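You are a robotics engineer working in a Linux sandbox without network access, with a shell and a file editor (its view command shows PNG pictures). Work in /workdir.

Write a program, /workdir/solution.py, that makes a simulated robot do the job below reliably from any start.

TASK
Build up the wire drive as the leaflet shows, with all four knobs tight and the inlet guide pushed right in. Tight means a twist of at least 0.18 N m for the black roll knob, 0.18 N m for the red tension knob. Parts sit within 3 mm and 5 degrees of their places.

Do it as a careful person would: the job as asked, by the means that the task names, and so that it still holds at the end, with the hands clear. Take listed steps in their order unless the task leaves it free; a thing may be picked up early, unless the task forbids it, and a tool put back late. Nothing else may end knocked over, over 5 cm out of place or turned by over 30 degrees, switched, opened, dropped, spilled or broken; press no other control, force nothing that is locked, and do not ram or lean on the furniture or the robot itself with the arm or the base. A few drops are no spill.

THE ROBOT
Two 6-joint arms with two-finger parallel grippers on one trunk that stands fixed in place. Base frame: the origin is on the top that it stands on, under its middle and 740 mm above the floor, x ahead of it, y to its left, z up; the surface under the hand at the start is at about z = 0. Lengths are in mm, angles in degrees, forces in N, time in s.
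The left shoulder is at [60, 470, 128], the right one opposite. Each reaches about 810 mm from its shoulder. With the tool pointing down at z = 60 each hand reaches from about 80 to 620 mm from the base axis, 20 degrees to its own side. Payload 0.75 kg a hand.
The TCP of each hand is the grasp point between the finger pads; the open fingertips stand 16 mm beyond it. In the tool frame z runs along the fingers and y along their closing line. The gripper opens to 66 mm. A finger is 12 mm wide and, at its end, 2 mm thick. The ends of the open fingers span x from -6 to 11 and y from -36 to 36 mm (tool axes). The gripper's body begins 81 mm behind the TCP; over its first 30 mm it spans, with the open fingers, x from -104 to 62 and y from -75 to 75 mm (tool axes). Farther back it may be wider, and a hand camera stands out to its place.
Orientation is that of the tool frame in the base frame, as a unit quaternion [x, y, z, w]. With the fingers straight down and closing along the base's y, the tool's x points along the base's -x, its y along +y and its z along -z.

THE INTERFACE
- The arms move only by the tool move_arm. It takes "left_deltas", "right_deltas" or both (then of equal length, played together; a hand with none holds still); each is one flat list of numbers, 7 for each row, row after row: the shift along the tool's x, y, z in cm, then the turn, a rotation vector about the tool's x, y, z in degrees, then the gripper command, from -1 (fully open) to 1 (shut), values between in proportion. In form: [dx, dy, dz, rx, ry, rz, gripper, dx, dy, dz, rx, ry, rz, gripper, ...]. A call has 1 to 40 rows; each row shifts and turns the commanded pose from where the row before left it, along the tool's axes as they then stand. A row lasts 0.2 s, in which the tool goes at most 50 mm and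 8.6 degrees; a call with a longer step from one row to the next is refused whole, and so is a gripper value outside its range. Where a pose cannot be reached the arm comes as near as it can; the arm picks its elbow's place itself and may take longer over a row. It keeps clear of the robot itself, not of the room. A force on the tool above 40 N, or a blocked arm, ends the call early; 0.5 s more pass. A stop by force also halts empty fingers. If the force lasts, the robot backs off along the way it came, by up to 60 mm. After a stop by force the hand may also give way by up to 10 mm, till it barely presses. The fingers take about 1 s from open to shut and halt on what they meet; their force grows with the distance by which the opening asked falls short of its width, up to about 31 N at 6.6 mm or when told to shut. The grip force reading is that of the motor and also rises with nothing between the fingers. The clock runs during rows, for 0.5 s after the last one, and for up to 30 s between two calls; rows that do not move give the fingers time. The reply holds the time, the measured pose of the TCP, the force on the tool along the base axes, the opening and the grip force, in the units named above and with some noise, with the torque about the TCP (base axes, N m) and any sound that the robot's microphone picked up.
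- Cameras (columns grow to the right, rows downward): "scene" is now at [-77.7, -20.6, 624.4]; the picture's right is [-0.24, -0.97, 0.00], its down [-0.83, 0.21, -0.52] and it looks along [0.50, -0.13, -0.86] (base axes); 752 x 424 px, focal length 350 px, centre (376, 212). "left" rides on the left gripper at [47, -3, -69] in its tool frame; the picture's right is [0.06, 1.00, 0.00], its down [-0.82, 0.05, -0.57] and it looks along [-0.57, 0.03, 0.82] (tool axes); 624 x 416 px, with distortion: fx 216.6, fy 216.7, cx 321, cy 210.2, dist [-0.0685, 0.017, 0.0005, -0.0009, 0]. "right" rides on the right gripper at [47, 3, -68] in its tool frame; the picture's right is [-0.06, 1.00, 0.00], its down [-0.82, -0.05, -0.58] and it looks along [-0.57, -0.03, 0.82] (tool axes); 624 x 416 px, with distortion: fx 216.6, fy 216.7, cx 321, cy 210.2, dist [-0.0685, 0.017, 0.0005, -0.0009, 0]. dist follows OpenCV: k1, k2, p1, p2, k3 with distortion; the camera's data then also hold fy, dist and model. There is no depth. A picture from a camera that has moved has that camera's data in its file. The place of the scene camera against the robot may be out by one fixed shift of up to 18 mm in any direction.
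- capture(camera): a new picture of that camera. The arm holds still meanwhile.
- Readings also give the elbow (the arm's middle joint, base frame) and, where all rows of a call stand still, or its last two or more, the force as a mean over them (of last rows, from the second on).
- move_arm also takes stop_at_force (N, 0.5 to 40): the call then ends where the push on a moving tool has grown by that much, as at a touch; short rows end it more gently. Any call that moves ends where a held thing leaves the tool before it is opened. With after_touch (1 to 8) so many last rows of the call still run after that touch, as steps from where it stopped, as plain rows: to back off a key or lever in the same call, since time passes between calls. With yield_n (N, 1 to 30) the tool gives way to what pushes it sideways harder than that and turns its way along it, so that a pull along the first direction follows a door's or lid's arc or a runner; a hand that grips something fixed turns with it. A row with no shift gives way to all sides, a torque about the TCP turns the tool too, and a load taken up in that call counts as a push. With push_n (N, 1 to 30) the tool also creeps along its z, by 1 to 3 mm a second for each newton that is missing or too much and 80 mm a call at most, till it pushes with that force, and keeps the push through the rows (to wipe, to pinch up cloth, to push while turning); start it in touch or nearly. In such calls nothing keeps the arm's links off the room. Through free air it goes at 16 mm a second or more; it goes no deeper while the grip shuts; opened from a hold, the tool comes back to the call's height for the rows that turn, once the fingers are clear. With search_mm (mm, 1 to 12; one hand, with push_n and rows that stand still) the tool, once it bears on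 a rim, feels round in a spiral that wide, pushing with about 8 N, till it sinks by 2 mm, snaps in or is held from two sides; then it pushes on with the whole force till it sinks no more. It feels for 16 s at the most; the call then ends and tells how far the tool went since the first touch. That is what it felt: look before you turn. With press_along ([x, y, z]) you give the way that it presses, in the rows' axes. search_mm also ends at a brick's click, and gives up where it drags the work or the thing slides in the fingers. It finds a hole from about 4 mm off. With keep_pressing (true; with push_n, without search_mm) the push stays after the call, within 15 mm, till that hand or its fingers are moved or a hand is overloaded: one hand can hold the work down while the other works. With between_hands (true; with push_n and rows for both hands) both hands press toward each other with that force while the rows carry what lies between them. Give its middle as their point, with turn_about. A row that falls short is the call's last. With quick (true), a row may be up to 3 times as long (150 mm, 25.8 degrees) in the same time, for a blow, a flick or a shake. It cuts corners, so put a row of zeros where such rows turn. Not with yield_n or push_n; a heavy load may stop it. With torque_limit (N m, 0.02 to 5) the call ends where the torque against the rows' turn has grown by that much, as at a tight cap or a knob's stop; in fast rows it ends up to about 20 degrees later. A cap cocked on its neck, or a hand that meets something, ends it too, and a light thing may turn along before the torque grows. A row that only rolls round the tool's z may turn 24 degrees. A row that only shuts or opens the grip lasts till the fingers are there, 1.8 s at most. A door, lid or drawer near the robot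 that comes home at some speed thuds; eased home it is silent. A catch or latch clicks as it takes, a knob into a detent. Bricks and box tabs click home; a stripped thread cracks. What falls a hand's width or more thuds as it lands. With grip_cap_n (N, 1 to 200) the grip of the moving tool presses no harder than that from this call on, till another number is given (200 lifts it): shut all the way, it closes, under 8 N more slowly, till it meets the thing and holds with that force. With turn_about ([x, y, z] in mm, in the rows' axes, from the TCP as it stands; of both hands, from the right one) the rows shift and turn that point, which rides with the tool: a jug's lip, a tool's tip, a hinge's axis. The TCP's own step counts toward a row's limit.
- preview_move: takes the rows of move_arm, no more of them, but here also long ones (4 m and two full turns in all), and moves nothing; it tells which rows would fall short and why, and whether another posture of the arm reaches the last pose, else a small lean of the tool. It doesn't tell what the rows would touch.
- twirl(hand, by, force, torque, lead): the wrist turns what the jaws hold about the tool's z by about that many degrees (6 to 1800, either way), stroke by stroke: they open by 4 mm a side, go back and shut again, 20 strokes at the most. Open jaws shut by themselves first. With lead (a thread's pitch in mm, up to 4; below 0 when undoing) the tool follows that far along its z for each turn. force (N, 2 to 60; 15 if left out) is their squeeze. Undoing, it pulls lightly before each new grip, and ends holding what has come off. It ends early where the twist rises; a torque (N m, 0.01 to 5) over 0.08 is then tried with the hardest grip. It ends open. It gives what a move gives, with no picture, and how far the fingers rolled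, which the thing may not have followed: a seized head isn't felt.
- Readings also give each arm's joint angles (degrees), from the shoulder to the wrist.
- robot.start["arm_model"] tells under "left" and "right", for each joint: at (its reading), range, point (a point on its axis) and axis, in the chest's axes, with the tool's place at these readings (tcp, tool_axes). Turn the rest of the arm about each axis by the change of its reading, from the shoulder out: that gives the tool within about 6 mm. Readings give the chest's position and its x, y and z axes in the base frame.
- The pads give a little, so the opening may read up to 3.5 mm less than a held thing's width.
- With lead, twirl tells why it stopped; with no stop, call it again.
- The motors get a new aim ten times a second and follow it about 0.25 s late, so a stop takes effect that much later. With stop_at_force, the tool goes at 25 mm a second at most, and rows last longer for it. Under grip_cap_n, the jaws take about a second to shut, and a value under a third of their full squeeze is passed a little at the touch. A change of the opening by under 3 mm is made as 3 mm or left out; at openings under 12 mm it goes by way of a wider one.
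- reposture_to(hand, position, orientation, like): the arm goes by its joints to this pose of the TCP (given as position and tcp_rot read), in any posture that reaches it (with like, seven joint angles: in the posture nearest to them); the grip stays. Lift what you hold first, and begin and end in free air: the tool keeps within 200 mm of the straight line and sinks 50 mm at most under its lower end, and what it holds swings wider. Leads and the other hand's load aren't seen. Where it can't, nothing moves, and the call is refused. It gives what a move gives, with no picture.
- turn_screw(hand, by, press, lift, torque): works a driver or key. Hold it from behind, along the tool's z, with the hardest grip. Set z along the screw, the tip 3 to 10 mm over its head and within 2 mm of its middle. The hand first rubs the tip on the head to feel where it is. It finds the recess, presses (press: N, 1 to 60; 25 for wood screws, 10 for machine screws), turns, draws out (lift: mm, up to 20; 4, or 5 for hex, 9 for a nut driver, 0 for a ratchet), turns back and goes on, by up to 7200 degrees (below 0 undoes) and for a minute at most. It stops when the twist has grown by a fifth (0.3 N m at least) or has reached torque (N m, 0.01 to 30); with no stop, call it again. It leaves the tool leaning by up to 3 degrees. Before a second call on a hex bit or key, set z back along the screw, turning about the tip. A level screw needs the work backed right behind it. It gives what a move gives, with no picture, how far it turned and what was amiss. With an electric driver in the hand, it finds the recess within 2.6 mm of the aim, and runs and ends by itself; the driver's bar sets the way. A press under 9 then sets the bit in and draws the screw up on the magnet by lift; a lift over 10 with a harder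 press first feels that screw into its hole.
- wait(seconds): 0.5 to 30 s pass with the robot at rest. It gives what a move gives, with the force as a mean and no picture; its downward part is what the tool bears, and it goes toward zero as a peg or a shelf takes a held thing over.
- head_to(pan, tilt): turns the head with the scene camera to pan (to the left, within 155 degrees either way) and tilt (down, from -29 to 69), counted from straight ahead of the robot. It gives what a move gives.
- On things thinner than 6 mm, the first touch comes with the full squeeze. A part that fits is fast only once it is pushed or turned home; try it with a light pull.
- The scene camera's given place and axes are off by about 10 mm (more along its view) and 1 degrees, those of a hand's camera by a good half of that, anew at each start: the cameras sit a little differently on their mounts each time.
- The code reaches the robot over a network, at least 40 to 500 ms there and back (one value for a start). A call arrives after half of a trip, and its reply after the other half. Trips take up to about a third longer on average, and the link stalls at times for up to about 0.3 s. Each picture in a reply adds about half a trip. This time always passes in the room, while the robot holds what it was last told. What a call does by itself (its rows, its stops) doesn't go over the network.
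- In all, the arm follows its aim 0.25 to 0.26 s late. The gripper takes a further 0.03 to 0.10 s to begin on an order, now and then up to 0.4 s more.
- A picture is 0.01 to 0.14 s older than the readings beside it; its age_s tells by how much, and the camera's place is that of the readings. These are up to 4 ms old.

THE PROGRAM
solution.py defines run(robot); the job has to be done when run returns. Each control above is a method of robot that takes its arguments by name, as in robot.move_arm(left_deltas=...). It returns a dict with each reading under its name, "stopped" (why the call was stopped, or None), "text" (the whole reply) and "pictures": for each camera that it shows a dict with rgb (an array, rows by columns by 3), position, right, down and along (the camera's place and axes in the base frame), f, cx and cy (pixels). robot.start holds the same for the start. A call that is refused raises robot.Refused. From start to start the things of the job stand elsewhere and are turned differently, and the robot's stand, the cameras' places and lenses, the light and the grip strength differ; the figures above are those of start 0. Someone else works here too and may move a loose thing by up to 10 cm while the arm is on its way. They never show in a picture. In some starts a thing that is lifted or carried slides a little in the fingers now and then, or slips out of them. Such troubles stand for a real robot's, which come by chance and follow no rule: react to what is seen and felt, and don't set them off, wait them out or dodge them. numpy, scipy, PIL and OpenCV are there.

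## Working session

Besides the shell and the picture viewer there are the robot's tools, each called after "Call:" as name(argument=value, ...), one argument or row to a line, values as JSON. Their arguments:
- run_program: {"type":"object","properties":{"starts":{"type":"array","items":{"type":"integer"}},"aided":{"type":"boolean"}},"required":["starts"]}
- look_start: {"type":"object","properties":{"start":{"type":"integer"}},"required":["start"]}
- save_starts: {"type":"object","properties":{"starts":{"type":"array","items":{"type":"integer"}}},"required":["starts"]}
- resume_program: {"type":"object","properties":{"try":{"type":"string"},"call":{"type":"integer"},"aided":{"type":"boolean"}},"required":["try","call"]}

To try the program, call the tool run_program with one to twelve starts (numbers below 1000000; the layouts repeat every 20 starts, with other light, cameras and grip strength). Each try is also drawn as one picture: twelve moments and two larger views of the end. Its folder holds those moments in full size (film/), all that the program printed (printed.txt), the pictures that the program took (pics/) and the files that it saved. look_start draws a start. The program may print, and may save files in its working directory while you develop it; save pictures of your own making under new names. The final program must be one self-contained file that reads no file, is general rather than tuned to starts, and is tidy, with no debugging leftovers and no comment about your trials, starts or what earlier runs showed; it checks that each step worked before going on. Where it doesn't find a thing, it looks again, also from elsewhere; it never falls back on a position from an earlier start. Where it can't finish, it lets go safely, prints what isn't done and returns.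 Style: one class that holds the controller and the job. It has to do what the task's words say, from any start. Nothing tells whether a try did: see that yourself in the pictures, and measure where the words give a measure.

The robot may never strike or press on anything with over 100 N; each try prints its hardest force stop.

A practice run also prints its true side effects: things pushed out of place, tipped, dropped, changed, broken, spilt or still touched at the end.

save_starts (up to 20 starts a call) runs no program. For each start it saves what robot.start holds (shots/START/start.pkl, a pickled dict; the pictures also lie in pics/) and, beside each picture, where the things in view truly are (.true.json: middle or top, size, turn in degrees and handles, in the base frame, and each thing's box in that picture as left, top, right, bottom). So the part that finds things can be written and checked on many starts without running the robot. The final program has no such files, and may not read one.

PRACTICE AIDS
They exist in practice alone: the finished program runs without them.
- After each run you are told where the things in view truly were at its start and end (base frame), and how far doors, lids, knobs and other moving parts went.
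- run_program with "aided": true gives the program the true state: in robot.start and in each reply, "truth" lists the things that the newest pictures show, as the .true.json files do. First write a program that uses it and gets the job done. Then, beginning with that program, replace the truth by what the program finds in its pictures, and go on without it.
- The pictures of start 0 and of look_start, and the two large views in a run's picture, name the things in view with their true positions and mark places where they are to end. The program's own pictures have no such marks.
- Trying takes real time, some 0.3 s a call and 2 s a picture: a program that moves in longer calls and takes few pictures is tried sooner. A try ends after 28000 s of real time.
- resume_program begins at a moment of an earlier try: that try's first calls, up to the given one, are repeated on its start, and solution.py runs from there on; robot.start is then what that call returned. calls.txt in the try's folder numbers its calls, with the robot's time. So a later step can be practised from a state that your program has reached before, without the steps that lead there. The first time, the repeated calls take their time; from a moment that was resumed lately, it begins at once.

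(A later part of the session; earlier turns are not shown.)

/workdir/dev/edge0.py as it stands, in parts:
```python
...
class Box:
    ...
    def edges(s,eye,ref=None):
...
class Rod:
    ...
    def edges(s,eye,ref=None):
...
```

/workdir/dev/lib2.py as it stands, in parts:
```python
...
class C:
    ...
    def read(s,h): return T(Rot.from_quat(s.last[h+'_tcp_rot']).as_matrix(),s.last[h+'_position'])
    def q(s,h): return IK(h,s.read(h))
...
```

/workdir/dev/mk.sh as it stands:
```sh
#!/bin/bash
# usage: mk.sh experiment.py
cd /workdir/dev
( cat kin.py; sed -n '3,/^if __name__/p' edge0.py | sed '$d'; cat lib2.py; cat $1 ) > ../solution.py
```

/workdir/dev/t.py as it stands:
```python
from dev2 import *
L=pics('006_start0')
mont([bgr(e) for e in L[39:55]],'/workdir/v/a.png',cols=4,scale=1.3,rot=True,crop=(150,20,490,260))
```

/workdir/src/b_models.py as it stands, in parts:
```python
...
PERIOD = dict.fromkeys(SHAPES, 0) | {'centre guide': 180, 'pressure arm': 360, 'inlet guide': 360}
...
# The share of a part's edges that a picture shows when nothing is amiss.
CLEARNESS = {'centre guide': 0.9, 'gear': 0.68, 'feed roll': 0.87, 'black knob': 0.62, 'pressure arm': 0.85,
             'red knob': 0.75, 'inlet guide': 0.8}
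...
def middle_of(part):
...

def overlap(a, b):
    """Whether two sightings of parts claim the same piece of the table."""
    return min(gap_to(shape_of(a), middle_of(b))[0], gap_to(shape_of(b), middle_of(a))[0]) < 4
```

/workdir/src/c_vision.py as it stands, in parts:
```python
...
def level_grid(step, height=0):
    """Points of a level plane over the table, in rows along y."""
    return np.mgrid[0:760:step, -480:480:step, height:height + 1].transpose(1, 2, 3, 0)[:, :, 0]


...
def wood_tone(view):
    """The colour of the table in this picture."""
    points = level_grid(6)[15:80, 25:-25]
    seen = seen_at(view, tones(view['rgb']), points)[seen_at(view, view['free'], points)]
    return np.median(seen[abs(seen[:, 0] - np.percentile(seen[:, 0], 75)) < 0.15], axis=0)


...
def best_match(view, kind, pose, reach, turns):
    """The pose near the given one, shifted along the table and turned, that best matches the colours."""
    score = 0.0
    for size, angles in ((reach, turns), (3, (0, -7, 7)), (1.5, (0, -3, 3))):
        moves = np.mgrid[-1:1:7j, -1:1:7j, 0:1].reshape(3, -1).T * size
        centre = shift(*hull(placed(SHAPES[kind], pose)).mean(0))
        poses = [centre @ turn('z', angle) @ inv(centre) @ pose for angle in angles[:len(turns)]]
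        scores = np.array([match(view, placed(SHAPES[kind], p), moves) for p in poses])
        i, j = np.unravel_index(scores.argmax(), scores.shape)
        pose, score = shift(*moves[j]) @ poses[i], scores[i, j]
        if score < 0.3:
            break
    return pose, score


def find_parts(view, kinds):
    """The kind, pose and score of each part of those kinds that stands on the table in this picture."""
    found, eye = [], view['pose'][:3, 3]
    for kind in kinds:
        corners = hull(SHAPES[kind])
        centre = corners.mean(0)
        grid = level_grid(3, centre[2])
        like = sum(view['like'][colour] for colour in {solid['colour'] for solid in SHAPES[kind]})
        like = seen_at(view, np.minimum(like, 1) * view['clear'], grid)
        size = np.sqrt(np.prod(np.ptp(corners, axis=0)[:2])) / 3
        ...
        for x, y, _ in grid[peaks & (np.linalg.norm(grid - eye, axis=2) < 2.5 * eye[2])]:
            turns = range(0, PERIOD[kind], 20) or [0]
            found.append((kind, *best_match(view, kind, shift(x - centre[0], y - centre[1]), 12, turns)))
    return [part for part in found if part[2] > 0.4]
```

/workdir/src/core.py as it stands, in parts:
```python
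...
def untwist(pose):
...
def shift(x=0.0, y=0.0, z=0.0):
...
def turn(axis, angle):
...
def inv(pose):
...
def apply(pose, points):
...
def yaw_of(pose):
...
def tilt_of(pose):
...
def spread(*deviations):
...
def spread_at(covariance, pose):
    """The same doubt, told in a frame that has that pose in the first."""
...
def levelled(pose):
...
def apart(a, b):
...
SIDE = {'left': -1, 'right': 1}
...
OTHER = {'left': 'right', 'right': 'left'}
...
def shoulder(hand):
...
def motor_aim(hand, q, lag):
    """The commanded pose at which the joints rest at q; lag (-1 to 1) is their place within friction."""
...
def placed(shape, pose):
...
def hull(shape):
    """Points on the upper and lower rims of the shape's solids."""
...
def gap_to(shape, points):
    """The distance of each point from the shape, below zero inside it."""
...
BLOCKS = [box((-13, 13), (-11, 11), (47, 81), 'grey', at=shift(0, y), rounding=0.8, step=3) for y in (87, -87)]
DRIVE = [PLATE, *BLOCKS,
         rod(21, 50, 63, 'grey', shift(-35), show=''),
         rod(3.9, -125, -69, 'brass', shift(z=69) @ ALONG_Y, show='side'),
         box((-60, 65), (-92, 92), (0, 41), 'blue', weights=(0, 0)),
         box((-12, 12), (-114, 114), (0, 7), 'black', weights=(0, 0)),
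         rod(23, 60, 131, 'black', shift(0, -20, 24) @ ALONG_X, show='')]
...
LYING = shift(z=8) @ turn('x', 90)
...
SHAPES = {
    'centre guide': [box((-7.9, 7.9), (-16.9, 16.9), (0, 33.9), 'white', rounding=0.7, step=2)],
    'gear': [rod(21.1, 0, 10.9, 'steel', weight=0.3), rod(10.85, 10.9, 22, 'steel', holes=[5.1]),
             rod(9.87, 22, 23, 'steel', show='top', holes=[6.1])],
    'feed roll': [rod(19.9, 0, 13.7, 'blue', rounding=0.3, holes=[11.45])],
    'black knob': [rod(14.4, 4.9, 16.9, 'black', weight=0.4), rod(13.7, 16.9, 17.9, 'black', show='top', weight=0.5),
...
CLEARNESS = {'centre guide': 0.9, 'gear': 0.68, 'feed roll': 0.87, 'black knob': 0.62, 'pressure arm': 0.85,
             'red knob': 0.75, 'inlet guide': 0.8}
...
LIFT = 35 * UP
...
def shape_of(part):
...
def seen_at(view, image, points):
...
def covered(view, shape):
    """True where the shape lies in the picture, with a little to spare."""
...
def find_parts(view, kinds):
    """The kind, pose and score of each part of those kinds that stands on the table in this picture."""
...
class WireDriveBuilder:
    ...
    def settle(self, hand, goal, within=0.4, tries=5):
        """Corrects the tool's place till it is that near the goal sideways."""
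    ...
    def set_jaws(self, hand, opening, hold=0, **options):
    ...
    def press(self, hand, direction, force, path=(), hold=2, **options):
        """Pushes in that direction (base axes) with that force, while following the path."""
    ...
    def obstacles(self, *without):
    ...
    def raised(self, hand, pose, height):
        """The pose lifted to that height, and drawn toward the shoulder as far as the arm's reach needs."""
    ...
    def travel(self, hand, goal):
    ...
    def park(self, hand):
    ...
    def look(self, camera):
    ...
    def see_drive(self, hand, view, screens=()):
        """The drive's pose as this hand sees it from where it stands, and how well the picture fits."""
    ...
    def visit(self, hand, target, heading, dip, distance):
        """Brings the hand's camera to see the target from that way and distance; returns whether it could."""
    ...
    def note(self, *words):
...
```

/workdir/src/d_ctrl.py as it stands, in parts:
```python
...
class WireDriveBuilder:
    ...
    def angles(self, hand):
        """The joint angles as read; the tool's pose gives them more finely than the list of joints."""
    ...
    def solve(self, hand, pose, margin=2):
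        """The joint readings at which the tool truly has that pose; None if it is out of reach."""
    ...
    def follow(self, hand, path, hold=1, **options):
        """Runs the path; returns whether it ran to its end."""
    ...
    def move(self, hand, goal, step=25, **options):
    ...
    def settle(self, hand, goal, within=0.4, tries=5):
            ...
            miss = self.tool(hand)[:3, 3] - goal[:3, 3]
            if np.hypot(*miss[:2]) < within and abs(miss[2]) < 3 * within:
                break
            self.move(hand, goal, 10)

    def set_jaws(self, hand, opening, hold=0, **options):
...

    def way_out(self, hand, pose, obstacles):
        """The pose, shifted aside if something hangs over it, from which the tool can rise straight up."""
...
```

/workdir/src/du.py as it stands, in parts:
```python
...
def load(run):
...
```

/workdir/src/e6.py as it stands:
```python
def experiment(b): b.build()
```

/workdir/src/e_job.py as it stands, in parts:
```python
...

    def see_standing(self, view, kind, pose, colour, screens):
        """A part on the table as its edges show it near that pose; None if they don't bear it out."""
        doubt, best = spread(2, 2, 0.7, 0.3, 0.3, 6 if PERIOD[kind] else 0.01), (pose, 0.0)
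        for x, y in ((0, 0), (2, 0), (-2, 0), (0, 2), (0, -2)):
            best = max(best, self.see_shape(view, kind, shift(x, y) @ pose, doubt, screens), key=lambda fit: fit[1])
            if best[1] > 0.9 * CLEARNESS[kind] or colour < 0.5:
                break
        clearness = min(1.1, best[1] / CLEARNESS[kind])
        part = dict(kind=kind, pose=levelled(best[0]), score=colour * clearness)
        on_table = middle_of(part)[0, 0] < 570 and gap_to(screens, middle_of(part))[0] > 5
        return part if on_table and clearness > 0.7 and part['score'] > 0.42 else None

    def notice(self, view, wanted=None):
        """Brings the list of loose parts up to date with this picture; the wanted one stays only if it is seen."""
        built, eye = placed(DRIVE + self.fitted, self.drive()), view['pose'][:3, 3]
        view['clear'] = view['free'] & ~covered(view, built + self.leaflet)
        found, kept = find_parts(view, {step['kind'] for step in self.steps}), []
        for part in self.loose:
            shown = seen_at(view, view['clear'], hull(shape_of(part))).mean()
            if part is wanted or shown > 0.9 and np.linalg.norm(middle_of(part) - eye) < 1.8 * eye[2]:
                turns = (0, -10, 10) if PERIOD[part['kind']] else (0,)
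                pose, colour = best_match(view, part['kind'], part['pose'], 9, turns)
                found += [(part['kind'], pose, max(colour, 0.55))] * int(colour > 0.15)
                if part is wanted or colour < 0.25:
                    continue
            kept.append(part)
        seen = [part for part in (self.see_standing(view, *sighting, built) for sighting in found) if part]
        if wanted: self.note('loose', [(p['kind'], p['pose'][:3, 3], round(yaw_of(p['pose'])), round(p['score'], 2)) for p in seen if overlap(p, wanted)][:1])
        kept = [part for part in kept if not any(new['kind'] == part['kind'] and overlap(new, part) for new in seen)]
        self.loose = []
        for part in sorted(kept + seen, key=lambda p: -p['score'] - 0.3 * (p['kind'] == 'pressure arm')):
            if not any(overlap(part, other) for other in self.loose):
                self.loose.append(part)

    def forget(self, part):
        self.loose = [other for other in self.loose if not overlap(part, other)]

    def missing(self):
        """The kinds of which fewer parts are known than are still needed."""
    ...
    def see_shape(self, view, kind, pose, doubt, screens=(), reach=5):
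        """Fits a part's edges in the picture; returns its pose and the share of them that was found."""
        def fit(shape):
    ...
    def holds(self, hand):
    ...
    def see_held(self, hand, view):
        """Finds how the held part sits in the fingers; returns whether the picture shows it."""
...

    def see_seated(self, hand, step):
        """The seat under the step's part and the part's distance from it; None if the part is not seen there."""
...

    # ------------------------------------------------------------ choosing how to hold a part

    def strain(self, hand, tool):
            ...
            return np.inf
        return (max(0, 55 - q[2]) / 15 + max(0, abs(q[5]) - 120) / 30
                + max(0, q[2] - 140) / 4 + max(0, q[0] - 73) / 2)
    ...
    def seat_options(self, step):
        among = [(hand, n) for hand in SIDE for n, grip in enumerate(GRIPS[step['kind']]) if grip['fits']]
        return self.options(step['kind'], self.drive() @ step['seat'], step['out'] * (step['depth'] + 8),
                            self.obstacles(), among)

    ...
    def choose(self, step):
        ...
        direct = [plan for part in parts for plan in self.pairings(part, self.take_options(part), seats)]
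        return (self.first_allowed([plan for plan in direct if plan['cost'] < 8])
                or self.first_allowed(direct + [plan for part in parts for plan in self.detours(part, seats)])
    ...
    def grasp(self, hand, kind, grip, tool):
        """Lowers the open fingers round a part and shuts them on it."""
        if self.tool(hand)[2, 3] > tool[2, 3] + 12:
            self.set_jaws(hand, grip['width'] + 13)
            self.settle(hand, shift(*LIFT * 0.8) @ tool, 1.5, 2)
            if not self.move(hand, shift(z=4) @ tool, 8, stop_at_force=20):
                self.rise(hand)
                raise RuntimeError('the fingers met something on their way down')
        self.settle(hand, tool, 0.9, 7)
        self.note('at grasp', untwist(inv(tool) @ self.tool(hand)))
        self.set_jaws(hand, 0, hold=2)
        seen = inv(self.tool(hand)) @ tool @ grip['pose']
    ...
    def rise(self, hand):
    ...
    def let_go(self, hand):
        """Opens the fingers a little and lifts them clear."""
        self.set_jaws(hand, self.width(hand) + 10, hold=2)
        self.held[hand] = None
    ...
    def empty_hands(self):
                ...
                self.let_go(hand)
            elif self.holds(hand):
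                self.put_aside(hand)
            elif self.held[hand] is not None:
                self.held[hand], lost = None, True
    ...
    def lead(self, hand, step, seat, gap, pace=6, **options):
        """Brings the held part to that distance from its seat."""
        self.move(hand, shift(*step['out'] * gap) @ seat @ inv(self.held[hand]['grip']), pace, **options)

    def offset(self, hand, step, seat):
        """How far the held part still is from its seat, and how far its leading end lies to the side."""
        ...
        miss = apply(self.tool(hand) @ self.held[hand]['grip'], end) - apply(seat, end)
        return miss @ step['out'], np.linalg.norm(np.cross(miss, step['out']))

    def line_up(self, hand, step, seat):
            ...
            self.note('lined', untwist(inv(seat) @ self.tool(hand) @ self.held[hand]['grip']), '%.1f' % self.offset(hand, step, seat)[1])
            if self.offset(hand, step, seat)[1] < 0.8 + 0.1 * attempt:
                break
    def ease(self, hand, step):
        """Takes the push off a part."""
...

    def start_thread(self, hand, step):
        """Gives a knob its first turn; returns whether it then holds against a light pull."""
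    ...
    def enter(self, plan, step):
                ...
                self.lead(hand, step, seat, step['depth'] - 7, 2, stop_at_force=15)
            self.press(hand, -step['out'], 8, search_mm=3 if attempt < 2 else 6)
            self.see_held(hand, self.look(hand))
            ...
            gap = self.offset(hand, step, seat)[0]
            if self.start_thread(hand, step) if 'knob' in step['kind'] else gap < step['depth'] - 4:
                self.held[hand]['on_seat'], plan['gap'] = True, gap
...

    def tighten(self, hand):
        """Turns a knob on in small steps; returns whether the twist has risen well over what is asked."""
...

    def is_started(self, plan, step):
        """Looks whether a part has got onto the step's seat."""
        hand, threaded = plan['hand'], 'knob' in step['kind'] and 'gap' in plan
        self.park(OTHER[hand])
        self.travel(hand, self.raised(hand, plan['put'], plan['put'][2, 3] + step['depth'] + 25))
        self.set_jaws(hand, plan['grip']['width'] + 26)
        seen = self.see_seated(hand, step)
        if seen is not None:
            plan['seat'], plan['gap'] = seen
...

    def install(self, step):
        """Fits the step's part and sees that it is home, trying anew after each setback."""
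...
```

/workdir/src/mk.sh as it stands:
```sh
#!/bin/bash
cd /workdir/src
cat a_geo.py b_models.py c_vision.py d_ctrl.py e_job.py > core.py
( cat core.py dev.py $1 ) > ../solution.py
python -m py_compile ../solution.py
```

```bash
cd /workdir/src; cat t5.py; cat t.py; cat du.py; ls /workdir /workdir/runs* 2>/dev/null | head -80
```

```text
from du import *
import re,sys
rows=[]
for run in sys.argv[1:]:
    P=picd(run); kind=None; hand=None
    for l in open(f'/workdir/runs/{run}/printed.txt'):
        m=re.search(r'== STEP ([a-z ]+) \[',l)
        if m: kind=m[1]
        m=re.search(r'#(\d+) pressed \[([^\]]*)\]',l)
        if m:
            e=P[int(m[1])]; h=e['h']; d=np.array(m[2].split(),float)
            rows.append((kind,e['r'][h+'_joint angles'][3],d[1] if 'inlet' in kind else d[2],np.hypot(*d[3:5]),run[9:],h[0]))
for k in SHAPES:
    print(k); print('  '+' '.join('%.0f:%.1f/%.0f'%r[1:4]+('(%s)'%r[4] if r[3]>5 or (r[2]>4 and 'knob' not in k) or r[2]>9 else '') for r in sorted(rows) if r[0]==k))
from du import *
import time
# replay notice on logged loose pictures
for run in ['016_start6','016_start2','016_start14']:
    L=load(run); b=None; lab=None
    for e in L:
        if e['kind']=='snap': b=builder(run,e['label'])
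        if e['kind']=='pic' and b is not None and 'drive' not in e and (e['h']=='scene' or e['held'][e['h']] is None) and e['no']<(40 if run=='016_start6' else 141):
            v=mkview(e); v['like']=likenesses(v['rgb'],e['wood']); b.state=e['state']; t0=time.time()
            w=None
            if e['h']!='scene' and e['tool'][2,3]<80: w=min(b.loose,key=lambda p:np.linalg.norm(middle_of(p)[0,:2]-e['tool'][:2,3]),default=None)
            b.notice(v,w); print(run[4:],e['no'],e['h'],len(b.loose),len(b.steps),b.missing(),'%.1fs'%(time.time()-t0),[(p['kind'],p['pose'][:2,3].round(),round(p['score'],2)) for p in b.loose if p['score']<.5])
import sys,pickle,json,glob; sys.path.insert(0,'/workdir/src'); sys.path.append('/workdir/dev')
exec(''.join(open('/workdir/src/'+f).read() for f in ('a_geo.py','b_models.py','c_vision.py','d_ctrl.py','e_job.py')))
from mont import mont
np.set_printoptions(precision=2, suppress=True, linewidth=200, legacy='1.25')
def load(run):
    L=pickle.load(open(f'/workdir/runs/{run}/log.pkl','rb'))
    for e in L:
        if e['kind']=='pic' and 'png' in e['view']: e['view']['rgb']=cv2.imdecode(np.frombuffer(e['view'].pop('png'),np.uint8),1)
    return L
def picd(run): return {e['no']:e for e in load(run) if e['kind']=='pic'}
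def show(run,nos,cols=3,w=624,crop=None):
    P=picd(run); ims=[]
    for n in nos:
        im=bgr(P[n]); im=im if P[n]['h']=='scene' else im[::-1,::-1]
        if crop and P[n]['h']!='scene': im=im[crop[1]:crop[3],crop[0]:crop[2]]
        h=int(w*(crop[3]-crop[1])/(crop[2]-crop[0])) if crop else w*2//3
        im=cv2.resize((255*(im/255.)**.8).astype(np.uint8),(w,h),interpolation=cv2.INTER_CUBIC); cv2.putText(im,'#%d'%n,(4,20),0,.7,(0,255,255),2); ims.append(im)
    while len(ims)%cols: ims.append(ims[0]*0)
    cv2.imwrite('/workdir/v/a.png',np.vstack([np.hstack(ims[i:i+cols]) for i in range(0,len(ims),cols)]))
def builder(run,label):
    import zlib
    e=[e for e in load(run) if e['kind']=='snap' and e['label']==label][-1]
    class R: start=e['r']
    b=WireDriveBuilder(R); b.__dict__.update(pickle.loads(zlib.decompress(e['data']))); return b
def pics(run,tag=None): return [e for e in load(run) if e['kind']=='pic' and (tag is None or e.get('tag')==tag)]
def bgr(e): return np.ascontiguousarray((e['view'] if 'view' in e else e)['rgb'][...,::-1])
def rd(r,h):
    M=shift(*r[h+'_position']); M[:3,:3]=Rotation.from_quat(r[h+'_tcp_rot']).as_matrix(); return M
def mkview(e):
    v=dict(e['view']); v['edges']=edge_channels(v['rgb']); h=e['h']
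    v['free']=~finger_mask(v,e['mount'],e['r'][h+'_width']) if h in SIDE else np.ones(v['rgb'].shape[:2],bool); return v
def draw(v,items,centre=None,half=60,sc=3.5,gam=.7):
    im=cv2.resize((255*(v['rgb'][...,::-1]/255.)**gam).astype(np.uint8),None,fx=sc,fy=sc,interpolation=cv2.INTER_CUBIC)
    for pts,col in items:
        for p in project(v,pts): cv2.circle(im,tuple(np.round(((p+.5)*sc-.5)*16).astype(int)),18,col,-1,cv2.LINE_AA,4)
    if centre is not None:
        u=project(v,centre); im=cv2.getRectSubPix(im,(int(2*half*sc),)*2,tuple(map(float,u*sc)))
    return np.ascontiguousarray(im[::-1,::-1])
def joint(build,par,free,views,Ms,priors,S,schedule,prior=2.0):
    """refine model parameters and poses; the edges' motion per parameter is found by nearest marks"""
    from scipy.spatial import cKDTree
    par=dict(par); p0=dict(par); Si=np.linalg.inv(S)
    for rng in schedule:
        shape=build(par); n=len(free); N=n+6*len(Ms); obs=[]
        alt=[build(dict(par,**{k:par[k]+0.004})) for k in free]
        for v,M in zip(views,Ms):
            rows=visible_edges(v,shape,M); eye=inv(M)[:3,3]; P=rows[:,:3]; dX=[]
            for a in alt:
                Q=np.vstack([solid_edges(s,eye) for s in a])[:,:3]; d,i=cKDTree(Q).query(P); dX.append((Q[i]-P)/0.004*(d<0.02)[:,None])
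            px=project(v,apply(M,P)); al=unit(project(v,apply(M,P+.1*rows[:,3:6]))-px); nr=al[:,::-1]*[-1,1]
            off,g=find_edges(v['edges'],px,nr,rng,False); obs.append((P,np.array(dX),px+nr*off[:,None],nr,rows[:,9]*np.minimum(g/12,1)))
        dp=np.zeros(n)
        for it in range(4):
            H=np.zeros((N,N)); g=np.zeros(N); R=[]
            for j,(v,(P,dX,uv,nr,w0)) in enumerate(zip(views,obs)):
                M=Ms[j]; X=P+np.tensordot(dp,dX,1); f=lambda M,X:((project(v,apply(M,X))-uv)*nr).sum(1); r=f(M,X); R.append(r[w0>0])
                J=np.array([(f(M,X+.01*d)-r)/.01 for d in dX]+[(f(M@twist(d),X)-r)/.01 for d in np.eye(6)*.01]).T
                s=max(.5,rng*.45); w=w0/(1+(r/s)**2)/(1.5*s)**2; ix=np.r_[np.arange(n),n+6*j+np.arange(6)]
                H[np.ix_(ix,ix)]+=J.T@(J*w[:,None]); g[ix]+=J.T@(w*r); ix=ix[n:]; H[np.ix_(ix,ix)]+=Si; g[ix]+=Si@untwist(inv(priors[j])@M)
            H[np.arange(n),np.arange(n)]+=1/prior**2; g[:n]+=(dp+[par[k]-p0[k] for k in free])/prior**2
            d=-np.linalg.solve(H,g); dp+=d[:n]
            for j in range(len(Ms)): Ms[j]=Ms[j]@twist(d[n+6*j:n+6*j+6])
        for k,x in zip(free,dp): par[k]+=x
    R=np.concatenate(R); print('inl',(np.abs(R)<0.7).mean().round(3),'med',np.median(np.abs(R)).round(3),{k:round(float(v),2) for k,v in par.items()})
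    return par,Ms
KIND={'centre guide':('centre guide',90,(0,0)),'drive gear':('gear',0,(0,0)),'blue feed roll':('feed roll',0,(0,0)),'black roll knob':('black knob',0,(0,0)),'red tension knob':('red knob',0,(0,0)),'pressure arm':('pressure arm',90,(15,0)),'inlet guide':('inlet guide',-90,(0,5.5))}
def truepose(t): k,y,o=KIND[t['name']]; return k,shift(*t['centre'][:2])@turn('z',t['yaw']+y)@shift(*o)
def rays(v,px):
    K=np.array([[v['f'],0,v['cx']],[0,v.get('fy',v['f']),v['cy']],[0,0,1]]); u=cv2.undistortPoints(np.asarray(px,float)[:,None],K,np.array(v.get('dist',np.zeros(5)),float))[:,0]; return np.c_[u,np.ones(len(u))]
def shot(s,cam):
    from scipy.optimize import least_squares
    d=pickle.load(open(f'/workdir/shots/{s}/start.pkl','rb')); v=dict(d['pictures'][cam]); C=shift(*v['position']); C[:3,:3]=Rotation.from_matrix(np.transpose([v['right'],v['down'],v['along']])).as_matrix()
    th=[t for t in json.load(open(f'/workdir/shots/{s}/pics/000_{cam}.true.json'))['things'] if t['name'] in KIND and 'box' in t]; H,W=v['rgb'].shape[:2]
    th=[t for t in th if t['box'][0]>3 and t['box'][1]>3 and t['box'][2]<W-3 and t['box'][3]<H-3]; v['nominal']=C
    if len(th)<4: return None,None
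    pts=[np.vstack([apply(truepose(t)[1]@so['at'],so['marks'][:,:3]) for so in SHAPES[truepose(t)[0]]]) for t in th]
    def res(y):
        A=inv(C@twist(y)); r=[]
        for t,p in zip(th,pts): u=project(v,apply(A,p)); r+=list((u.min(0)+u.max(0))/2-(np.add(t['box'][:2],t['box'][2:])/2-.5))
        return np.r_[r,y/([15]*3+[3]*3)]
    r=least_squares(res,np.zeros(6),loss='soft_l1'); v['pose']=C@twist(r.x); v['edges']=edge_channels(v['rgb'])
    v['free']=np.ones((H,W),bool) if cam=='scene' else ~finger_mask(v,CAMERA_MOUNT[cam]@shift(z=5),62); v['res']=np.median(abs(r.fun[:-6]))
    return v,th
def trace(run,a,b,hand):
    L=load(run); st=None
    for e in L:
        if e['kind']=='pic':
            st=e['state']
            if a<=locals().get('n',0)<=b: print('   pic',e['no'])
        if 'n' in e: n=e['n']
        if 'n' in e and a<=n<=b and 'r' in e:
            class R: start=e['r']
            B=WireDriveBuilder(R); B.state=st; T=inv(B.drive())@B.tool(hand); k=e['args']; d=np.reshape(k.get(hand+'_deltas',[0]*7),(-1,7))
            print(n,'rows',len(d),'sum',d[:,:6].sum(0)*[10,10,10,1,1,1],{x:y for x,y in k.items() if 'deltas' not in x and x!='press_along'},'->',T[:3,3],'tilt %.1f roll %.0f'%(tilt_of(T@DOWN),B.roll(hand)),'w',e['r'][hand+'_width'],'F',e['r'][hand+'_wrist_force'],(e['r']['stopped'] or '')[11:70])
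def scatter(series,xl,yl,title='',size=(310,250)):
    im=np.full((size[1],size[0],3),255,np.uint8); f=lambda x,y:(int((x-xl[0])/(xl[1]-xl[0])*size[0]),int((yl[1]-y)/(yl[1]-yl[0])*size[1]))
    cv2.line(im,f(xl[0],0),f(xl[1],0),(190,)*3); cv2.line(im,f(0,yl[0]),f(0,yl[1]),(190,)*3)
    for (X,Y),c in zip(series,[(0,0,255),(255,0,0),(0,150,0),(0,0,0),(200,0,200)]):
        for x,y in zip(X,Y): cv2.circle(im,f(np.clip(x,-1e4,1e4),np.clip(y,-1e4,1e4)),1,c,-1)
    cv2.putText(im,'%s x%.2g..%.2g y%.2g..%.2g'%(title,*xl,*yl),(3,12),0,.4,(0,0,0)); cv2.rectangle(im,(0,0),(size[0]-1,size[1]-1),(0,0,0)); return im
def grid(ims,cols): cv2.imwrite('/workdir/v/a.png',np.vstack([np.hstack(ims[i:i+cols]) for i in range(0,len(ims),cols)]))
def jac(h,q):
    T=forward(h,q); J=[]
    for d in np.eye(6)*1e-3:
        U=forward(h,q+d); J.append(np.r_[(U-T)[:3,3]/1000, Rotation.from_matrix(U[:3,:3]@T[:3,:3].T).as_rotvec()]/np.radians(1e-3))
    return np.array(J)
/workdir:
__pycache__
dev
pics
runs
shots
solution.py
src
start0
v

/workdir/runs:
002_start0
003_start0
004_start0
005_start1
006_start0
007_start1
007_start17
007_start18
007_start3
008_start0
008_start1
009_start10
009_start13
012_start6
013_start6
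014_start3
014_start6
015_start0
015_start1
015_start13
015_start3
016_start10
016_start14
016_start2
016_start6
017_start11
017_start12
017_start15
017_start16
017_start19
017_start22
017_start26
017_start4
017_start5
017_start7
017_start8
017_start9
018_start5
```

View /workdir/start0/pics/000_scene.png

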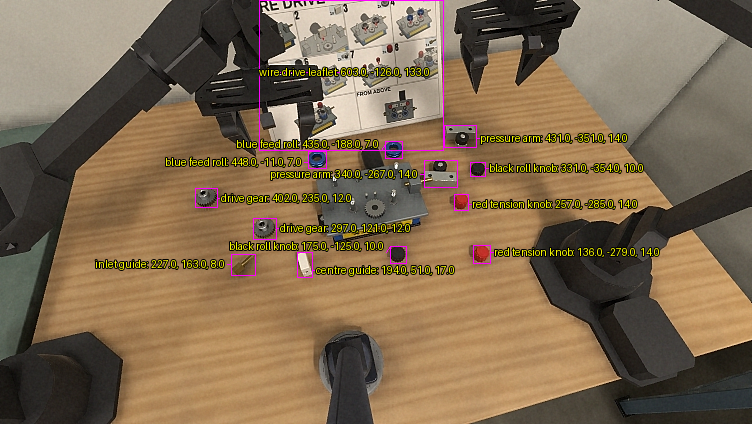

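```bash
cd /workdir/src; python t5.py $(ls ../runs | grep -E '^01[567]_')
```

```text
centre guide
  34:-0.3/1 52:0.1/1 52:1.0/1 53:-0.2/1 53:0.3/2 56:0.5/0 58:0.8/1 59:0.4/1 60:0.5/1 64:1.0/3 69:0.5/1 70:1.4/2 77:0.1/1 85:1.3/2 85:0.3/1 93:0.7/1 100:0.6/1 103:1.0/2
gear
  42:-1.1/2 55:1.3/2 56:1.3/0 58:13.3/3(16) 58:0.8/2 58:0.2/2 59:13.3/2(12) 59:-0.8/2 60:1.0/3 61:1.2/1 62:0.7/1 62:3.6/1 62:0.8/1 62:1.4/1 66:15.6/1(0) 67:16.7/7(26) 70:0.2/1 70:0.7/0 71:1.8/2 71:1.5/1 71:15.4/5(8) 71:1.9/0 73:0.7/0 74:1.6/0 74:1.0/0 76:2.2/1 76:0.3/3 80:1.2/1 84:1.9/0 86:9.0/2(11) 92:14.4/3(10) 95:1.3/0 97:1.5/1 105:23.4/3(4) 106:16.2/6(2) 107:1.9/0 122:0.9/1
feed roll
  50:-0.9/1 52:-0.8/1 56:-1.0/1 57:-1.2/1 57:-0.7/1 59:-1.0/2 60:-1.1/1 60:1.8/2 60:-1.4/1 61:0.5/1 62:-2.6/2 62:-0.9/1 62:-0.9/2 69:-2.0/3 70:-2.8/3 70:-2.5/3 71:-1.4/1 71:-1.2/1 73:-1.3/1 73:4.7/9(26) 77:-1.1/1 78:-0.5/1 82:-0.8/1 83:-1.2/1 84:-0.9/2 86:-0.9/1 88:-0.6/1 89:-1.9/3 90:-1.5/2 95:-1.0/1 96:-1.0/1 97:-0.5/3 103:-0.7/1 109:-0.3/1 112:-0.5/1 123:-0.8/1
black knob
  11:18.4/0(1) 17:18.1/1(1) 21:16.6/1(1) 34:16.6/2(1) 35:9.8/2(14) 35:8.0/1 36:8.4/2 40:8.4/4 57:7.4/4 64:8.2/2 67:8.3/1 69:7.7/1 70:6.8/1 70:8.0/1 70:8.9/2 70:7.8/0 73:9.0/2 73:8.5/2 74:7.2/4 76:8.5/1 78:8.0/3 78:8.5/2 78:7.9/3 80:8.3/1 81:8.1/4 82:8.6/1 82:7.4/0 90:8.5/1 91:7.3/1 92:7.2/1 94:8.3/1 94:8.3/1 95:8.2/2 95:7.7/1 98:8.7/1 100:8.4/1 105:7.9/2
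pressure arm
  47:0.8/0 47:0.8/0 47:43.5/7(8) 47:0.7/0 50:23.6/4(9) 53:26.0/12(8) 53:0.4/1 54:0.3/0 56:44.6/9(8) 58:24.5/10(9) 59:-0.3/1 59:1.5/2 60:0.8/0 61:13.7/1(10) 63:27.0/0(13) 64:1.1/1 66:0.4/1 67:0.5/0 69:0.5/1 73:0.3/1 73:1.9/1 73:0.7/0 74:0.1/1 75:0.7/1 77:1.6/3 78:0.7/0 79:14.2/4(7) 80:0.4/0 80:0.0/0 80:0.7/1 81:0.6/0 82:0.0/0 91:0.2/0
red knob
  37:22.5/1(3) 37:22.4/0(3) 39:21.7/1(3) 41:22.6/0(3) 43:8.9/2 52:7.6/0 53:8.2/1 57:7.8/3 57:8.1/2 58:7.6/0 59:8.8/1 60:6.6/1 60:7.7/1 60:8.3/2 61:7.4/0 61:7.1/1 61:8.2/1 62:7.0/1 62:7.0/0 63:7.3/0 64:7.0/0 65:7.5/1 65:8.0/2 74:8.0/0 85:7.7/0 86:12.5/0(2) 86:7.4/1 87:7.6/1 90:7.3/3 94:7.2/2 95:7.6/1 95:7.2/1
inlet guide
  74:-0.6/3 81:1.2/1 82:0.7/1 88:1.4/2 89:2.9/2 95:29.7/4(0) 97:29.7/3(0) 97:-3.0/3 98:-0.6/4 98:-0.3/2 100:0.8/2 100:0.3/1 102:-2.3/3 106:0.2/3 109:29.9/4(9) 112:0.5/1
```

```bash
cd /workdir/src; cp -r /workdir/src /workdir/dev/src_bak_1300; python - <<'E'
import re
def sub(f,a,b):
    s=open(f).read(); assert s.count(a)==1,(f,a,s.count(a)); open(f,'w').write(s.replace(a,b))
# controller
sub('d_ctrl.py','''            if np.hypot(*miss[:2]) < within and abs(miss[2]) < 3 * within:
                break
            self.move(hand, goal, 10)
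''','''            if np.hypot(*miss[:2]) < within and abs(miss[2]) < 3 * within or not self.move(hand, goal, 10):
                break

    def relax(self, hand):
        """Takes the push off the tool, by making the place where it stands its command."""
        self.lag[hand] = np.zeros(6)
        aim = motor_aim(hand, self.angles(hand), self.lag[hand])
        try:
            self.now = self.robot.reposture_to(hand=hand, position=aim[:3, 3].tolist(),
                                               orientation=Rotation.from_matrix(aim[:3, :3]).as_quat().tolist(),
                                               like=list(self.now[hand + '_joint angles']))
        except self.robot.Refused:
            self.note('RELAX REFUSED')
            self.follow(hand, [], hold=5, yield_n=1)
''')
sub('d_ctrl.py','''    def way_out(self''','''    def above(self, hand, pose, rise):
        """The pose lifted straight up by that much, or as far as the arm reaches."""
        lifted = (shift(z=height) @ pose for height in np.arange(rise, 0, -3))
        return next((tool for tool in lifted if self.solve(hand, tool, 1) is not None), pose)

    def way_out(self''')
# vision
sub('c_vision.py','''    return np.mgrid[0:760:step, -480:480:step, height:height + 1]''','''    return np.mgrid[-60:760:step, -570:570:step, height:height + 1]''')
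sub('c_vision.py','''level_grid(6)[15:80, 25:-25]''','''level_grid(6)[25:90, 40:-40]''')
sub('c_vision.py','''    for size, angles in ((reach, turns), (3, (0, -7, 7)), (1.5, (0, -3, 3))):''','''    for size, angles in ((reach, turns), (4.5, (0, -10, 10)), (1.5, (0, -4, 4))):''')
sub('c_vision.py','''        if score < 0.3:
            break''','''        if score < 0.25:
            break''')
sub('c_vision.py','''            turns = range(0, PERIOD[kind], 20) or [0]
            found.append((kind, *best_match(view, kind, shift(x - centre[0], y - centre[1]), 12, turns)))
''','''            for first in range(0, PERIOD[kind] or 1, 180):
                turns = range(first, min(first + 180, PERIOD[kind]), 20) or [0]
                found.append((kind, *best_match(view, kind, shift(x - centre[0], y - centre[1]), 12, turns)))
''')
sub('b_models.py',"'gear': 0.68","'gear': 0.6")
sub('b_models.py','''def overlap(a, b):''','''def in_workspace(part):
    """Whether a part lies within the arms' reach, and not where the robot's own feet stand."""
    place = middle_of(part)[0, :2]
    return np.hypot(*place) > 60 and 115 < min(np.hypot(*(place - shoulder(hand)[:2])) for hand in SIDE) < 700


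def overlap(a, b):''')
E
python - <<'E'
import json,glob,numpy as np
P=[]
for f in glob.glob('/workdir/shots/*/pics/000_scene.true.json'):
    for t in json.load(open(f))['things']:
        if 'centre' in t and t['name'] in ('centre guide','drive gear','blue feed roll','black roll knob','red tension knob','pressure arm','inlet guide'): P.append(t['centre'][:2])
P=np.array(P,float); d=np.minimum(np.hypot(P[:,0]-60,P[:,1]-470),np.hypot(P[:,0]-60,P[:,1]+470)); print(len(P),d.min(),d.max(),np.hypot(*P.T).min(),P.min(0),P.max(0))
E
```

```text
720 144.5060552364502 613.0619870779789 101.0 [  21. -467.] [588. 370.]
```

```bash
cd /workdir/src; python - <<'E'
def sub(f,a,b,n=1):
    s=open(f).read(); assert s.count(a)==n,(f,a,s.count(a)); open(f,'w').write(s.replace(a,b))
def between(f,a,b,new):
    s=open(f).read(); i=s.index(a); j=s.index(b,i); open(f,'w').write(s[:i]+new+s[j:])
f='e_job.py'
between(f,'    def see_standing(','    def forget(','''    def see_standing(self, view, kind, pose, colour, screens):
        """A part on the table as its edges show it near that pose, scored by its colours and edges."""
        doubt, best = spread(2, 2, 0.7, 0.3, 0.3, 6 if PERIOD[kind] else 0.01), (pose, 0.0)
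        for x, y in ((0, 0), (2, 0), (-2, 0), (0, 2), (0, -2)):
            best = max(best, self.see_shape(view, kind, shift(x, y) @ pose, doubt, screens), key=lambda fit: fit[1])
            if best[1] > 0.9 * CLEARNESS[kind] or colour < 0.5:
                break
        clearness = min(1.1, best[1] / CLEARNESS[kind])
        return dict(kind=kind, pose=levelled(best[0]), clearness=clearness, score=colour * clearness)

    def notice(self, view, wanted=None):
        """Brings the list of loose parts up to date with this picture; the wanted one stays only if it is seen."""
        def credible(part):
            expected = wanted is not None and part['kind'] == wanted['kind'] and overlap(part, wanted)
            plain = part['clearness'] > 0.55 if expected else part['clearness'] > 0.7 and part['score'] > 0.42
            return plain and in_workspace(part) and gap_to(built, middle_of(part))[0] > 5
        built, eye = placed(DRIVE + self.fitted, self.drive()), view['pose'][:3, 3]
        view['clear'] = view['free'] & ~covered(view, built + self.leaflet)
        found, kept = find_parts(view, {step['kind'] for step in self.steps}), []
        for part in self.loose:
            kind, shown = part['kind'], seen_at(view, view['clear'], hull(shape_of(part))).mean()
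            if part is wanted or shown > 0.9 and np.linalg.norm(middle_of(part) - eye) < 1.8 * eye[2]:
                turns = (0, -10, 10) if PERIOD[kind] else (0,)
                matches = [best_match(view, kind, part['pose'] @ turn('z', angle), 9, turns)
                           for angle in ((0, 180) if kind == 'pressure arm' else (0,))]
                found += [(kind, pose, max(colour, 0.5 + colour / 10)) for pose, colour in matches if colour > 0.15]
                if part is wanted or max(colour for _, colour in matches) < 0.25:
                    continue
            kept.append(part)
        seen = list(filter(credible, (self.see_standing(view, *sighting, built) for sighting in found)))
        if wanted: self.note('loose', [(p['kind'], p['pose'][:3, 3], round(yaw_of(p['pose'])), round(p['score'], 2)) for p in sorted(seen, key=lambda p: -p['score']) if overlap(p, wanted)][:1])
        kept = [part for part in kept if not any(new['kind'] == part['kind'] and overlap(new, part) for new in seen)]
        self.loose = []
        for part in sorted(kept + seen, key=lambda p: -p['score'] - 0.3 * (p['kind'] == 'pressure arm')):
            if not any(overlap(part, other) for other in self.loose):
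                self.loose.append(part)

''')
between(f,'    def see_seated(','    # ------------------------------------------------------------ choosing','''    def outward(self, step):
        """The way out of the step's seat, in the base's axes."""
        return self.drive()[:3, :3] @ step['out']

    def see_seated(self, plan, step):
        """Whether the step's part is seen on its seat; if so, the plan gets the seat and the part's gap from it."""
        kind, out, view = step['kind'], self.outward(step), self.look(plan['hand'])
        drive, _ = self.see_drive(plan['hand'], view, placed(SHAPES[kind], self.drive() @ step['seat']))
        seat, fits = drive @ step['seat'], []
        for gap in np.arange(0, step['depth'], 3.5):
            play = 0.3 + gap / 10
            doubt = spread(0.3, 0.3, 2.3, play, play, 12 if kind == 'inlet guide' else play)
            fits.append(self.see_shape(view, kind, shift(*out * gap) @ seat,
                                       spread_at(doubt, inv(LYING)) if kind == 'inlet guide' else doubt,
                                       placed(self.fitted + BLOCKS, drive), 4))
        pose, share = max(fits, key=lambda fit: fit[1])
        middle = hull(SHAPES[kind]).mean(0)
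        miss = apply(pose, middle) - apply(seat, middle)
        self.note('seated %.1f share %.2f' % (miss @ out, share))
        if share < 0.66 * CLEARNESS[kind]:
            return False
        plan['seat'], plan['gap'] = shift(*miss - (miss @ out) * out) @ seat, miss @ out
        return True

''')
sub(f,"step['out'] * (step['depth'] + 8),\n                            self.obstacles(), among)","self.outward(step) * (step['depth'] + 8),\n                            self.obstacles(), among)")
sub(f,'''            self.settle(hand, shift(*LIFT * 0.8) @ tool, 1.5, 2)
            if not self.move(hand, shift(z=4) @ tool, 8, stop_at_force=20):
                self.rise(hand)
                raise RuntimeError('the fingers met something on their way down')
        self.settle(hand, tool, 0.9, 7)
        self.note('at grasp', untwist(inv(tool) @ self.tool(hand)))
''','''            self.settle(hand, self.above(hand, tool, 28), 1.5, 2)
            free = self.move(hand, self.above(hand, tool, 4), 8, stop_at_force=20)
        if free:
            self.settle(hand, tool, 0.9, 7)
        self.note('at grasp', untwist(inv(tool) @ self.tool(hand)))
        if not free or apart(tool, self.tool(hand)) > 5.5:
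            self.relax(hand)
            self.rise(hand)
            raise RuntimeError('the fingers met something on their way down')
''')
sub(f,'''        """Lowers the open fingers round a part and shuts them on it."""
''','''        """Lowers the open fingers round a part and shuts them on it."""
        free = True
''')
sub(f,'''        """Opens the fingers a little and lifts them clear."""
''','''        """Takes the push off the part, opens the fingers a little and lifts them clear."""
        self.relax(hand)
''')
sub(f,'''        self.move(hand, shift(*step['out'] * gap) @ seat @ inv''','''        self.move(hand, shift(*self.outward(step) * gap) @ seat @ inv''')
sub(f,'''        return miss @ step['out'], np.linalg.norm(np.cross(miss, step['out']))''','''        return miss @ self.outward(step), np.linalg.norm(np.cross(miss, self.outward(step)))''')
between(f,"            if self.offset(hand, step, seat)[1] < 0.8","    def start_thread(",'''            gap, aside = self.offset(hand, step, seat)
            if gap > step['depth'] + 8:
                self.back_out(hand, step, 15)
                raise RuntimeError('something is in the way of the seat')
            if aside < 0.8 + 0.1 * attempt:
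                break

    def back_out(self, hand, step, distance):
        """Takes the push off the held part and draws it straight back."""
        self.relax(hand)
        for share in (1, 0.7, 0.4):
            goal = shift(*self.outward(step) * distance * share) @ self.tool(hand)
            if self.solve(hand, goal, 1) is not None:
                return self.move(hand, goal, 6)

    def hover(self, plan, step):
        """Brings the hand to where it has the seat before it, well clear of the drive."""
        tool = shift(*self.outward(step) * (step['depth'] + 8)) @ plan['put']
        self.travel(plan['hand'], self.raised(plan['hand'], tool, tool[2, 3] + 12))

    def stand_over(self, plan, step, higher=0):
        """Brings the empty hand over the seat and what may stand on it, and opens it wide."""
        height = plan['put'][2, 3] + LIFT[2] + plan.get('gap', step['depth']) * step['out'][2] + higher
        self.travel(plan['hand'], self.raised(plan['hand'], plan['put'], height))
        self.set_jaws(plan['hand'], plan['grip']['width'] + 26)

    def inspect(self, plan, step):
        """Looks for the step's part on its seat, from several places if need be; returns whether it is there."""
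        self.park(OTHER[plan['hand']])
        for higher in (0, 25):
            self.stand_over(plan, step, higher)
            if self.see_seated(plan, step):
                return True
        self.set_jaws(plan['hand'], 66)
        return any(self.visit(plan['hand'], (self.drive() @ step['seat'])[:3, 3], heading, 60, 170)
                   and self.see_seated(plan, step) for heading in (0, 60, 120))

''')
sub(f,"self.press(hand, -step['out'], 8, search_mm","self.press(hand, -self.outward(step), 8, search_mm")
between(f,"            if self.start_thread(hand, step) if 'knob'","    def tighten(",'''            if self.start_thread(hand) if 'knob' in step['kind'] else gap < 0.62 * step['depth']:
                self.held[hand]['on_seat'], plan['gap'] = True, gap
                return
            self.back_out(hand, step, max(0, step['depth'] + 10 - self.offset(hand, step, seat)[0]))
        raise RuntimeError('the part does not go onto its seat')

    def regrip(self, plan, step):
        """Takes hold of a part that stands on its seat."""
        hand = plan['hand']
        self.see_seated(plan, step)
        tool = shift(*(plan['seat'] - plan['put'] @ plan['grip']['pose'])[:3, 3]) @ plan['put']
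        self.grasp(hand, step['kind'], plan['grip'], shift(*plan['gap'] * self.outward(step)) @ tool)
        self.held[hand]['on_seat'] = True
        plan['seat'] = tool @ plan['grip']['pose']

    def work_home(self, plan, step):
        """Pushes a started part home; a round one is turned to and fro, and the inlet guide pushed firmly."""
        hand = plan['hand']
        if not self.holds(hand):
            self.regrip(plan, step)
        seat, firm = plan['seat'], step['kind'] == 'inlet guide'
        turns = np.array([4, 8, 12, 8, 4, 0, -4, -8, -12, -8, -4, 0]) * (not PERIOD[step['kind']])
        for force in (14, 20) if firm else (5, 8, 10):
            gap = self.offset(hand, step, seat)[0]
            if gap < 1.5 and not firm:
                break
            if gap > 3 and tilt_of(inv(seat) @ self.tool(hand) @ self.held[hand]['grip']) > 2 and not firm:
                self.relax(hand)
                self.lead(hand, step, seat, gap, 2, stop_at_force=20)
            grip = self.held[hand]['grip']
            path = [self.solve(hand, self.tool(hand) @ grip @ turn('z', angle) @ inv(grip), 0) for angle in turns]
            self.press(hand, -self.outward(step), force, [q for q in path if q is not None])
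            self.see_held(hand, self.look(hand))
            self.note('worked', force, untwist(inv(seat) @ self.tool(hand) @ self.held[hand]['grip']), self.now[hand + '_wrist_force'])
        plan['gap'] = max(0, self.offset(hand, step, seat)[0])
        self.let_go(hand)
        if not self.inspect(plan, step) or plan['gap'] > (2 if firm else 2.8):
            raise RuntimeError('the part is not seen to be home')

''')
sub(f,"def start_thread(self, hand, step):","def start_thread(self, hand):")
sub(f,'''        if self.holds(hand):
            self.ease(hand, step)
''','''        self.relax(hand)
''')
between(f,'    def is_started(','    def install(','''    def is_started(self, plan, step):
        """Whether a part has got onto the step's seat; if so, the hand is brought over it."""
        started = self.inspect(plan, step) or 'knob' in step['kind'] and 'gap' in plan
        if started:
            self.stand_over(plan, step)
        return started

''')
sub(f,'''        return (max(0, 55 - q[2]) / 15 + max(0, abs(q[5]) - 120) / 30''','''        return (max(0, 55 - q[2]) / 15 + max(0, 42 - q[2]) / 4 + max(0, abs(q[5]) - 120) / 30''')
sub(f,"if plan['cost'] < 8])","if plan['cost'] < 6])")
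E
grep -n "ease\|step\['out'\]" e_job.py; ./mk.sh e6.py; cat lay.py; time python lay.py 2>&1 | tail -40
```

```text
121:        return self.drive()[:3, :3] @ step['out']
406:        height = plan['put'][2, 3] + LIFT[2] + plan.get('gap', step['depth']) * step['out'][2] + higher
437:            if step['out'] is LEFT:
from du import *
import time
class R: start={}
class B(WireDriveBuilder):
    def allowed(s,h,st): return st[0][1] if st else None
def layout(s):
    b=B(R); v,_=shot(s,'scene'); v['like']=likenesses(v['rgb'],wood_tone(v)); D=find_drive(v)[0]; b.state[:4]=D[0,3]+2,D[1,3],0,0; b.leaflet=placed(LEAFLET,find_leaflet(v)[0]); b.sc=find_drive(v)[1],find_leaflet(v)[1]
    for c in ('scene','left','right'):
        for k in (s,s+20,s+40):
            for t in json.load(open(f'/workdir/shots/{k}/pics/000_{c}.true.json'))['things']:
                if t['name'] in KIND:
                    p=dict(kind=truepose(t)[0],pose=truepose(t)[1],score=.8)
                    if not any(overlap(p,o) for o in b.loose): b.loose.append(p)
    return b
if __name__=='__main__':
  for s in ([int(x) for x in sys.argv[1:]] or range(20)):
    b=layout(s); out=[]; t0=time.time(); n=len(b.loose)
    for st in STEPS:
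        o=''
        for k in range(5):
            p=b.choose(st)
            if p is None: o+='NONE'; break
            o+=('['+p['part']['kind']+']' if p['part']['kind']!=st['kind'] else '')+'%s%.0f'%(p['hand'][0],p['cost'])+('/%.0f'%tilt_of(p['take']@DOWN) if tilt_of(p['take']@DOWN)>20 else '')+('*' if p['grip']['width'] in (29.8,46.8) else ''); b.forget(p['part'])
            if not p.get('staging'): break
            o+='>'; b.loose.append(dict(p['part'],pose=p['put']@p['grip']['pose']))
        out.append(o); b.fitted+=placed(SHAPES[st['kind']],st['seat']); b.steps.pop(0)
    print(s,b.state[:2].round(),np.round(b.sc,2),n,' '.join(out),'%.0fs'%(time.time()-t0),[(p['kind'],p['pose'][:2,3].round()) for p in b.loose],flush=True)
0 [ 290. -100.] [0.77 0.76] 12 r2 l0 l5/24 r1 r1 r0 r0 r2 r2 r0 r1 l1/24 3s []
1 [340.   0.] [0.77 0.77] 12 l1 l0 l0 l1 r1 r6 r0 r3 r3 r5>l0 r0 l1 7s []
2 [ 340. -100.] [0.73 0.78] 12 r0 l1 r4 r1 l6>r1 r0 r0 r3 r9*>r2 r1 r2 l1/24 7s []
3 [290. -50.] [0.73 0.81] 12 l1 l0 l1/24 l1 r1 r0 r2 r2 r2 r1 r1 l3 5s []
4 [ 340. -100.] [0.73 0.82] 12 l3/24 r0 r2 l1 l6>r1 r0 r0 r2 r3 r6>r0 r6>r0 l1/24 13s []
5 [340.   0.] [0.77 0.7 ] 12 l1 l0 r0 l1 l1 r6 r3 r3 r3 r5>l0 r1 l1/24 12s []
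6 [240. -50.] [0.74 0.74] 12 l11/41>r1 l0 l10/40>l1 r1 l1 r0 r0 r2 r3 r0 r7/24>r0 l3 10s []
7 [ 340. -100.] [0.77 0.75] 12 r2/24 l1 l5>r0 r1 r3/24 r0 r0 r2 r9>r2 r0 r7>r0 l1 8s []
8 [340.   0.] [0.74 0.64] 12 l1 l0 l1 l1 l1 r6 r0 r4 r3 r5>l0 r1 l1 8s []
9 [342.  50.] [0.75 0.6 ] 12 l0 l0 l2 l1 l1 r5>l0 r0 r5/24 r5 r5>l0 r2 l1 13s []
10 [290.  50.] [0.79 0.8 ] 12 l1 l0 l0 l1 l3 l6>l0 r0 r5 r12*>r3 l7/24>l0 r0 l2 13s []
11 [340.   0.] [0.77 0.81] 12 l1 l0 r0 l1 l1 r6 r0 r3 r10>l3 r5>l0 r0 l1 8s []
12 [340.   0.] [0.78 0.83] 12 l3/24 l0 l0 l1 r1 r6 r0 r3 r3 r5>l0 r1 l1 7s []
13 [290. -50.] [0.78 0.78] 12 l1 l0 r0 l1 l3/24 r0 r0 r2 r3 r2 r6>r0 l1/24 6s []
14 [340.   0.] [0.74 0.77] 12 l4/24 l0 l0 l1 l1 r6 r0 r3 r8>l3 r5>l0 r0 l1 8s []
15 [340.   0.] [0.78 0.83] 12 l1 l0 l0 l1 r1 r6 r0 r3 r3 r5>l0 r0 l3 7s []
16 [340.   0.] [0.77 0.75] 12 l1 l0 l0 l1 l3/24 r6 r0 r3 r3 r5>l0 r0 l3 8s []
17 [ 340. -100.] [0.75 0.64] 12 r2 l1 r1/24 r1 l6>r1 r0 r1 r2 r5 r0 r2 l1/24 5s []
18 [ 340. -100.] [0.77 0.75] 12 r1 r1 l6>r0 r1 l6>r1 r0 r0 r2 r2 r0 r0 l1 7s []
19 [ 290. -100.] [0.76 0.81] 12 r2 r0 r3/24 l1 r1 r0 r0 r2 r4 r1 r5>r0 l3/24 6s []
real	3m10.012s
user	2m46.284s
sys	0m0.750s
```

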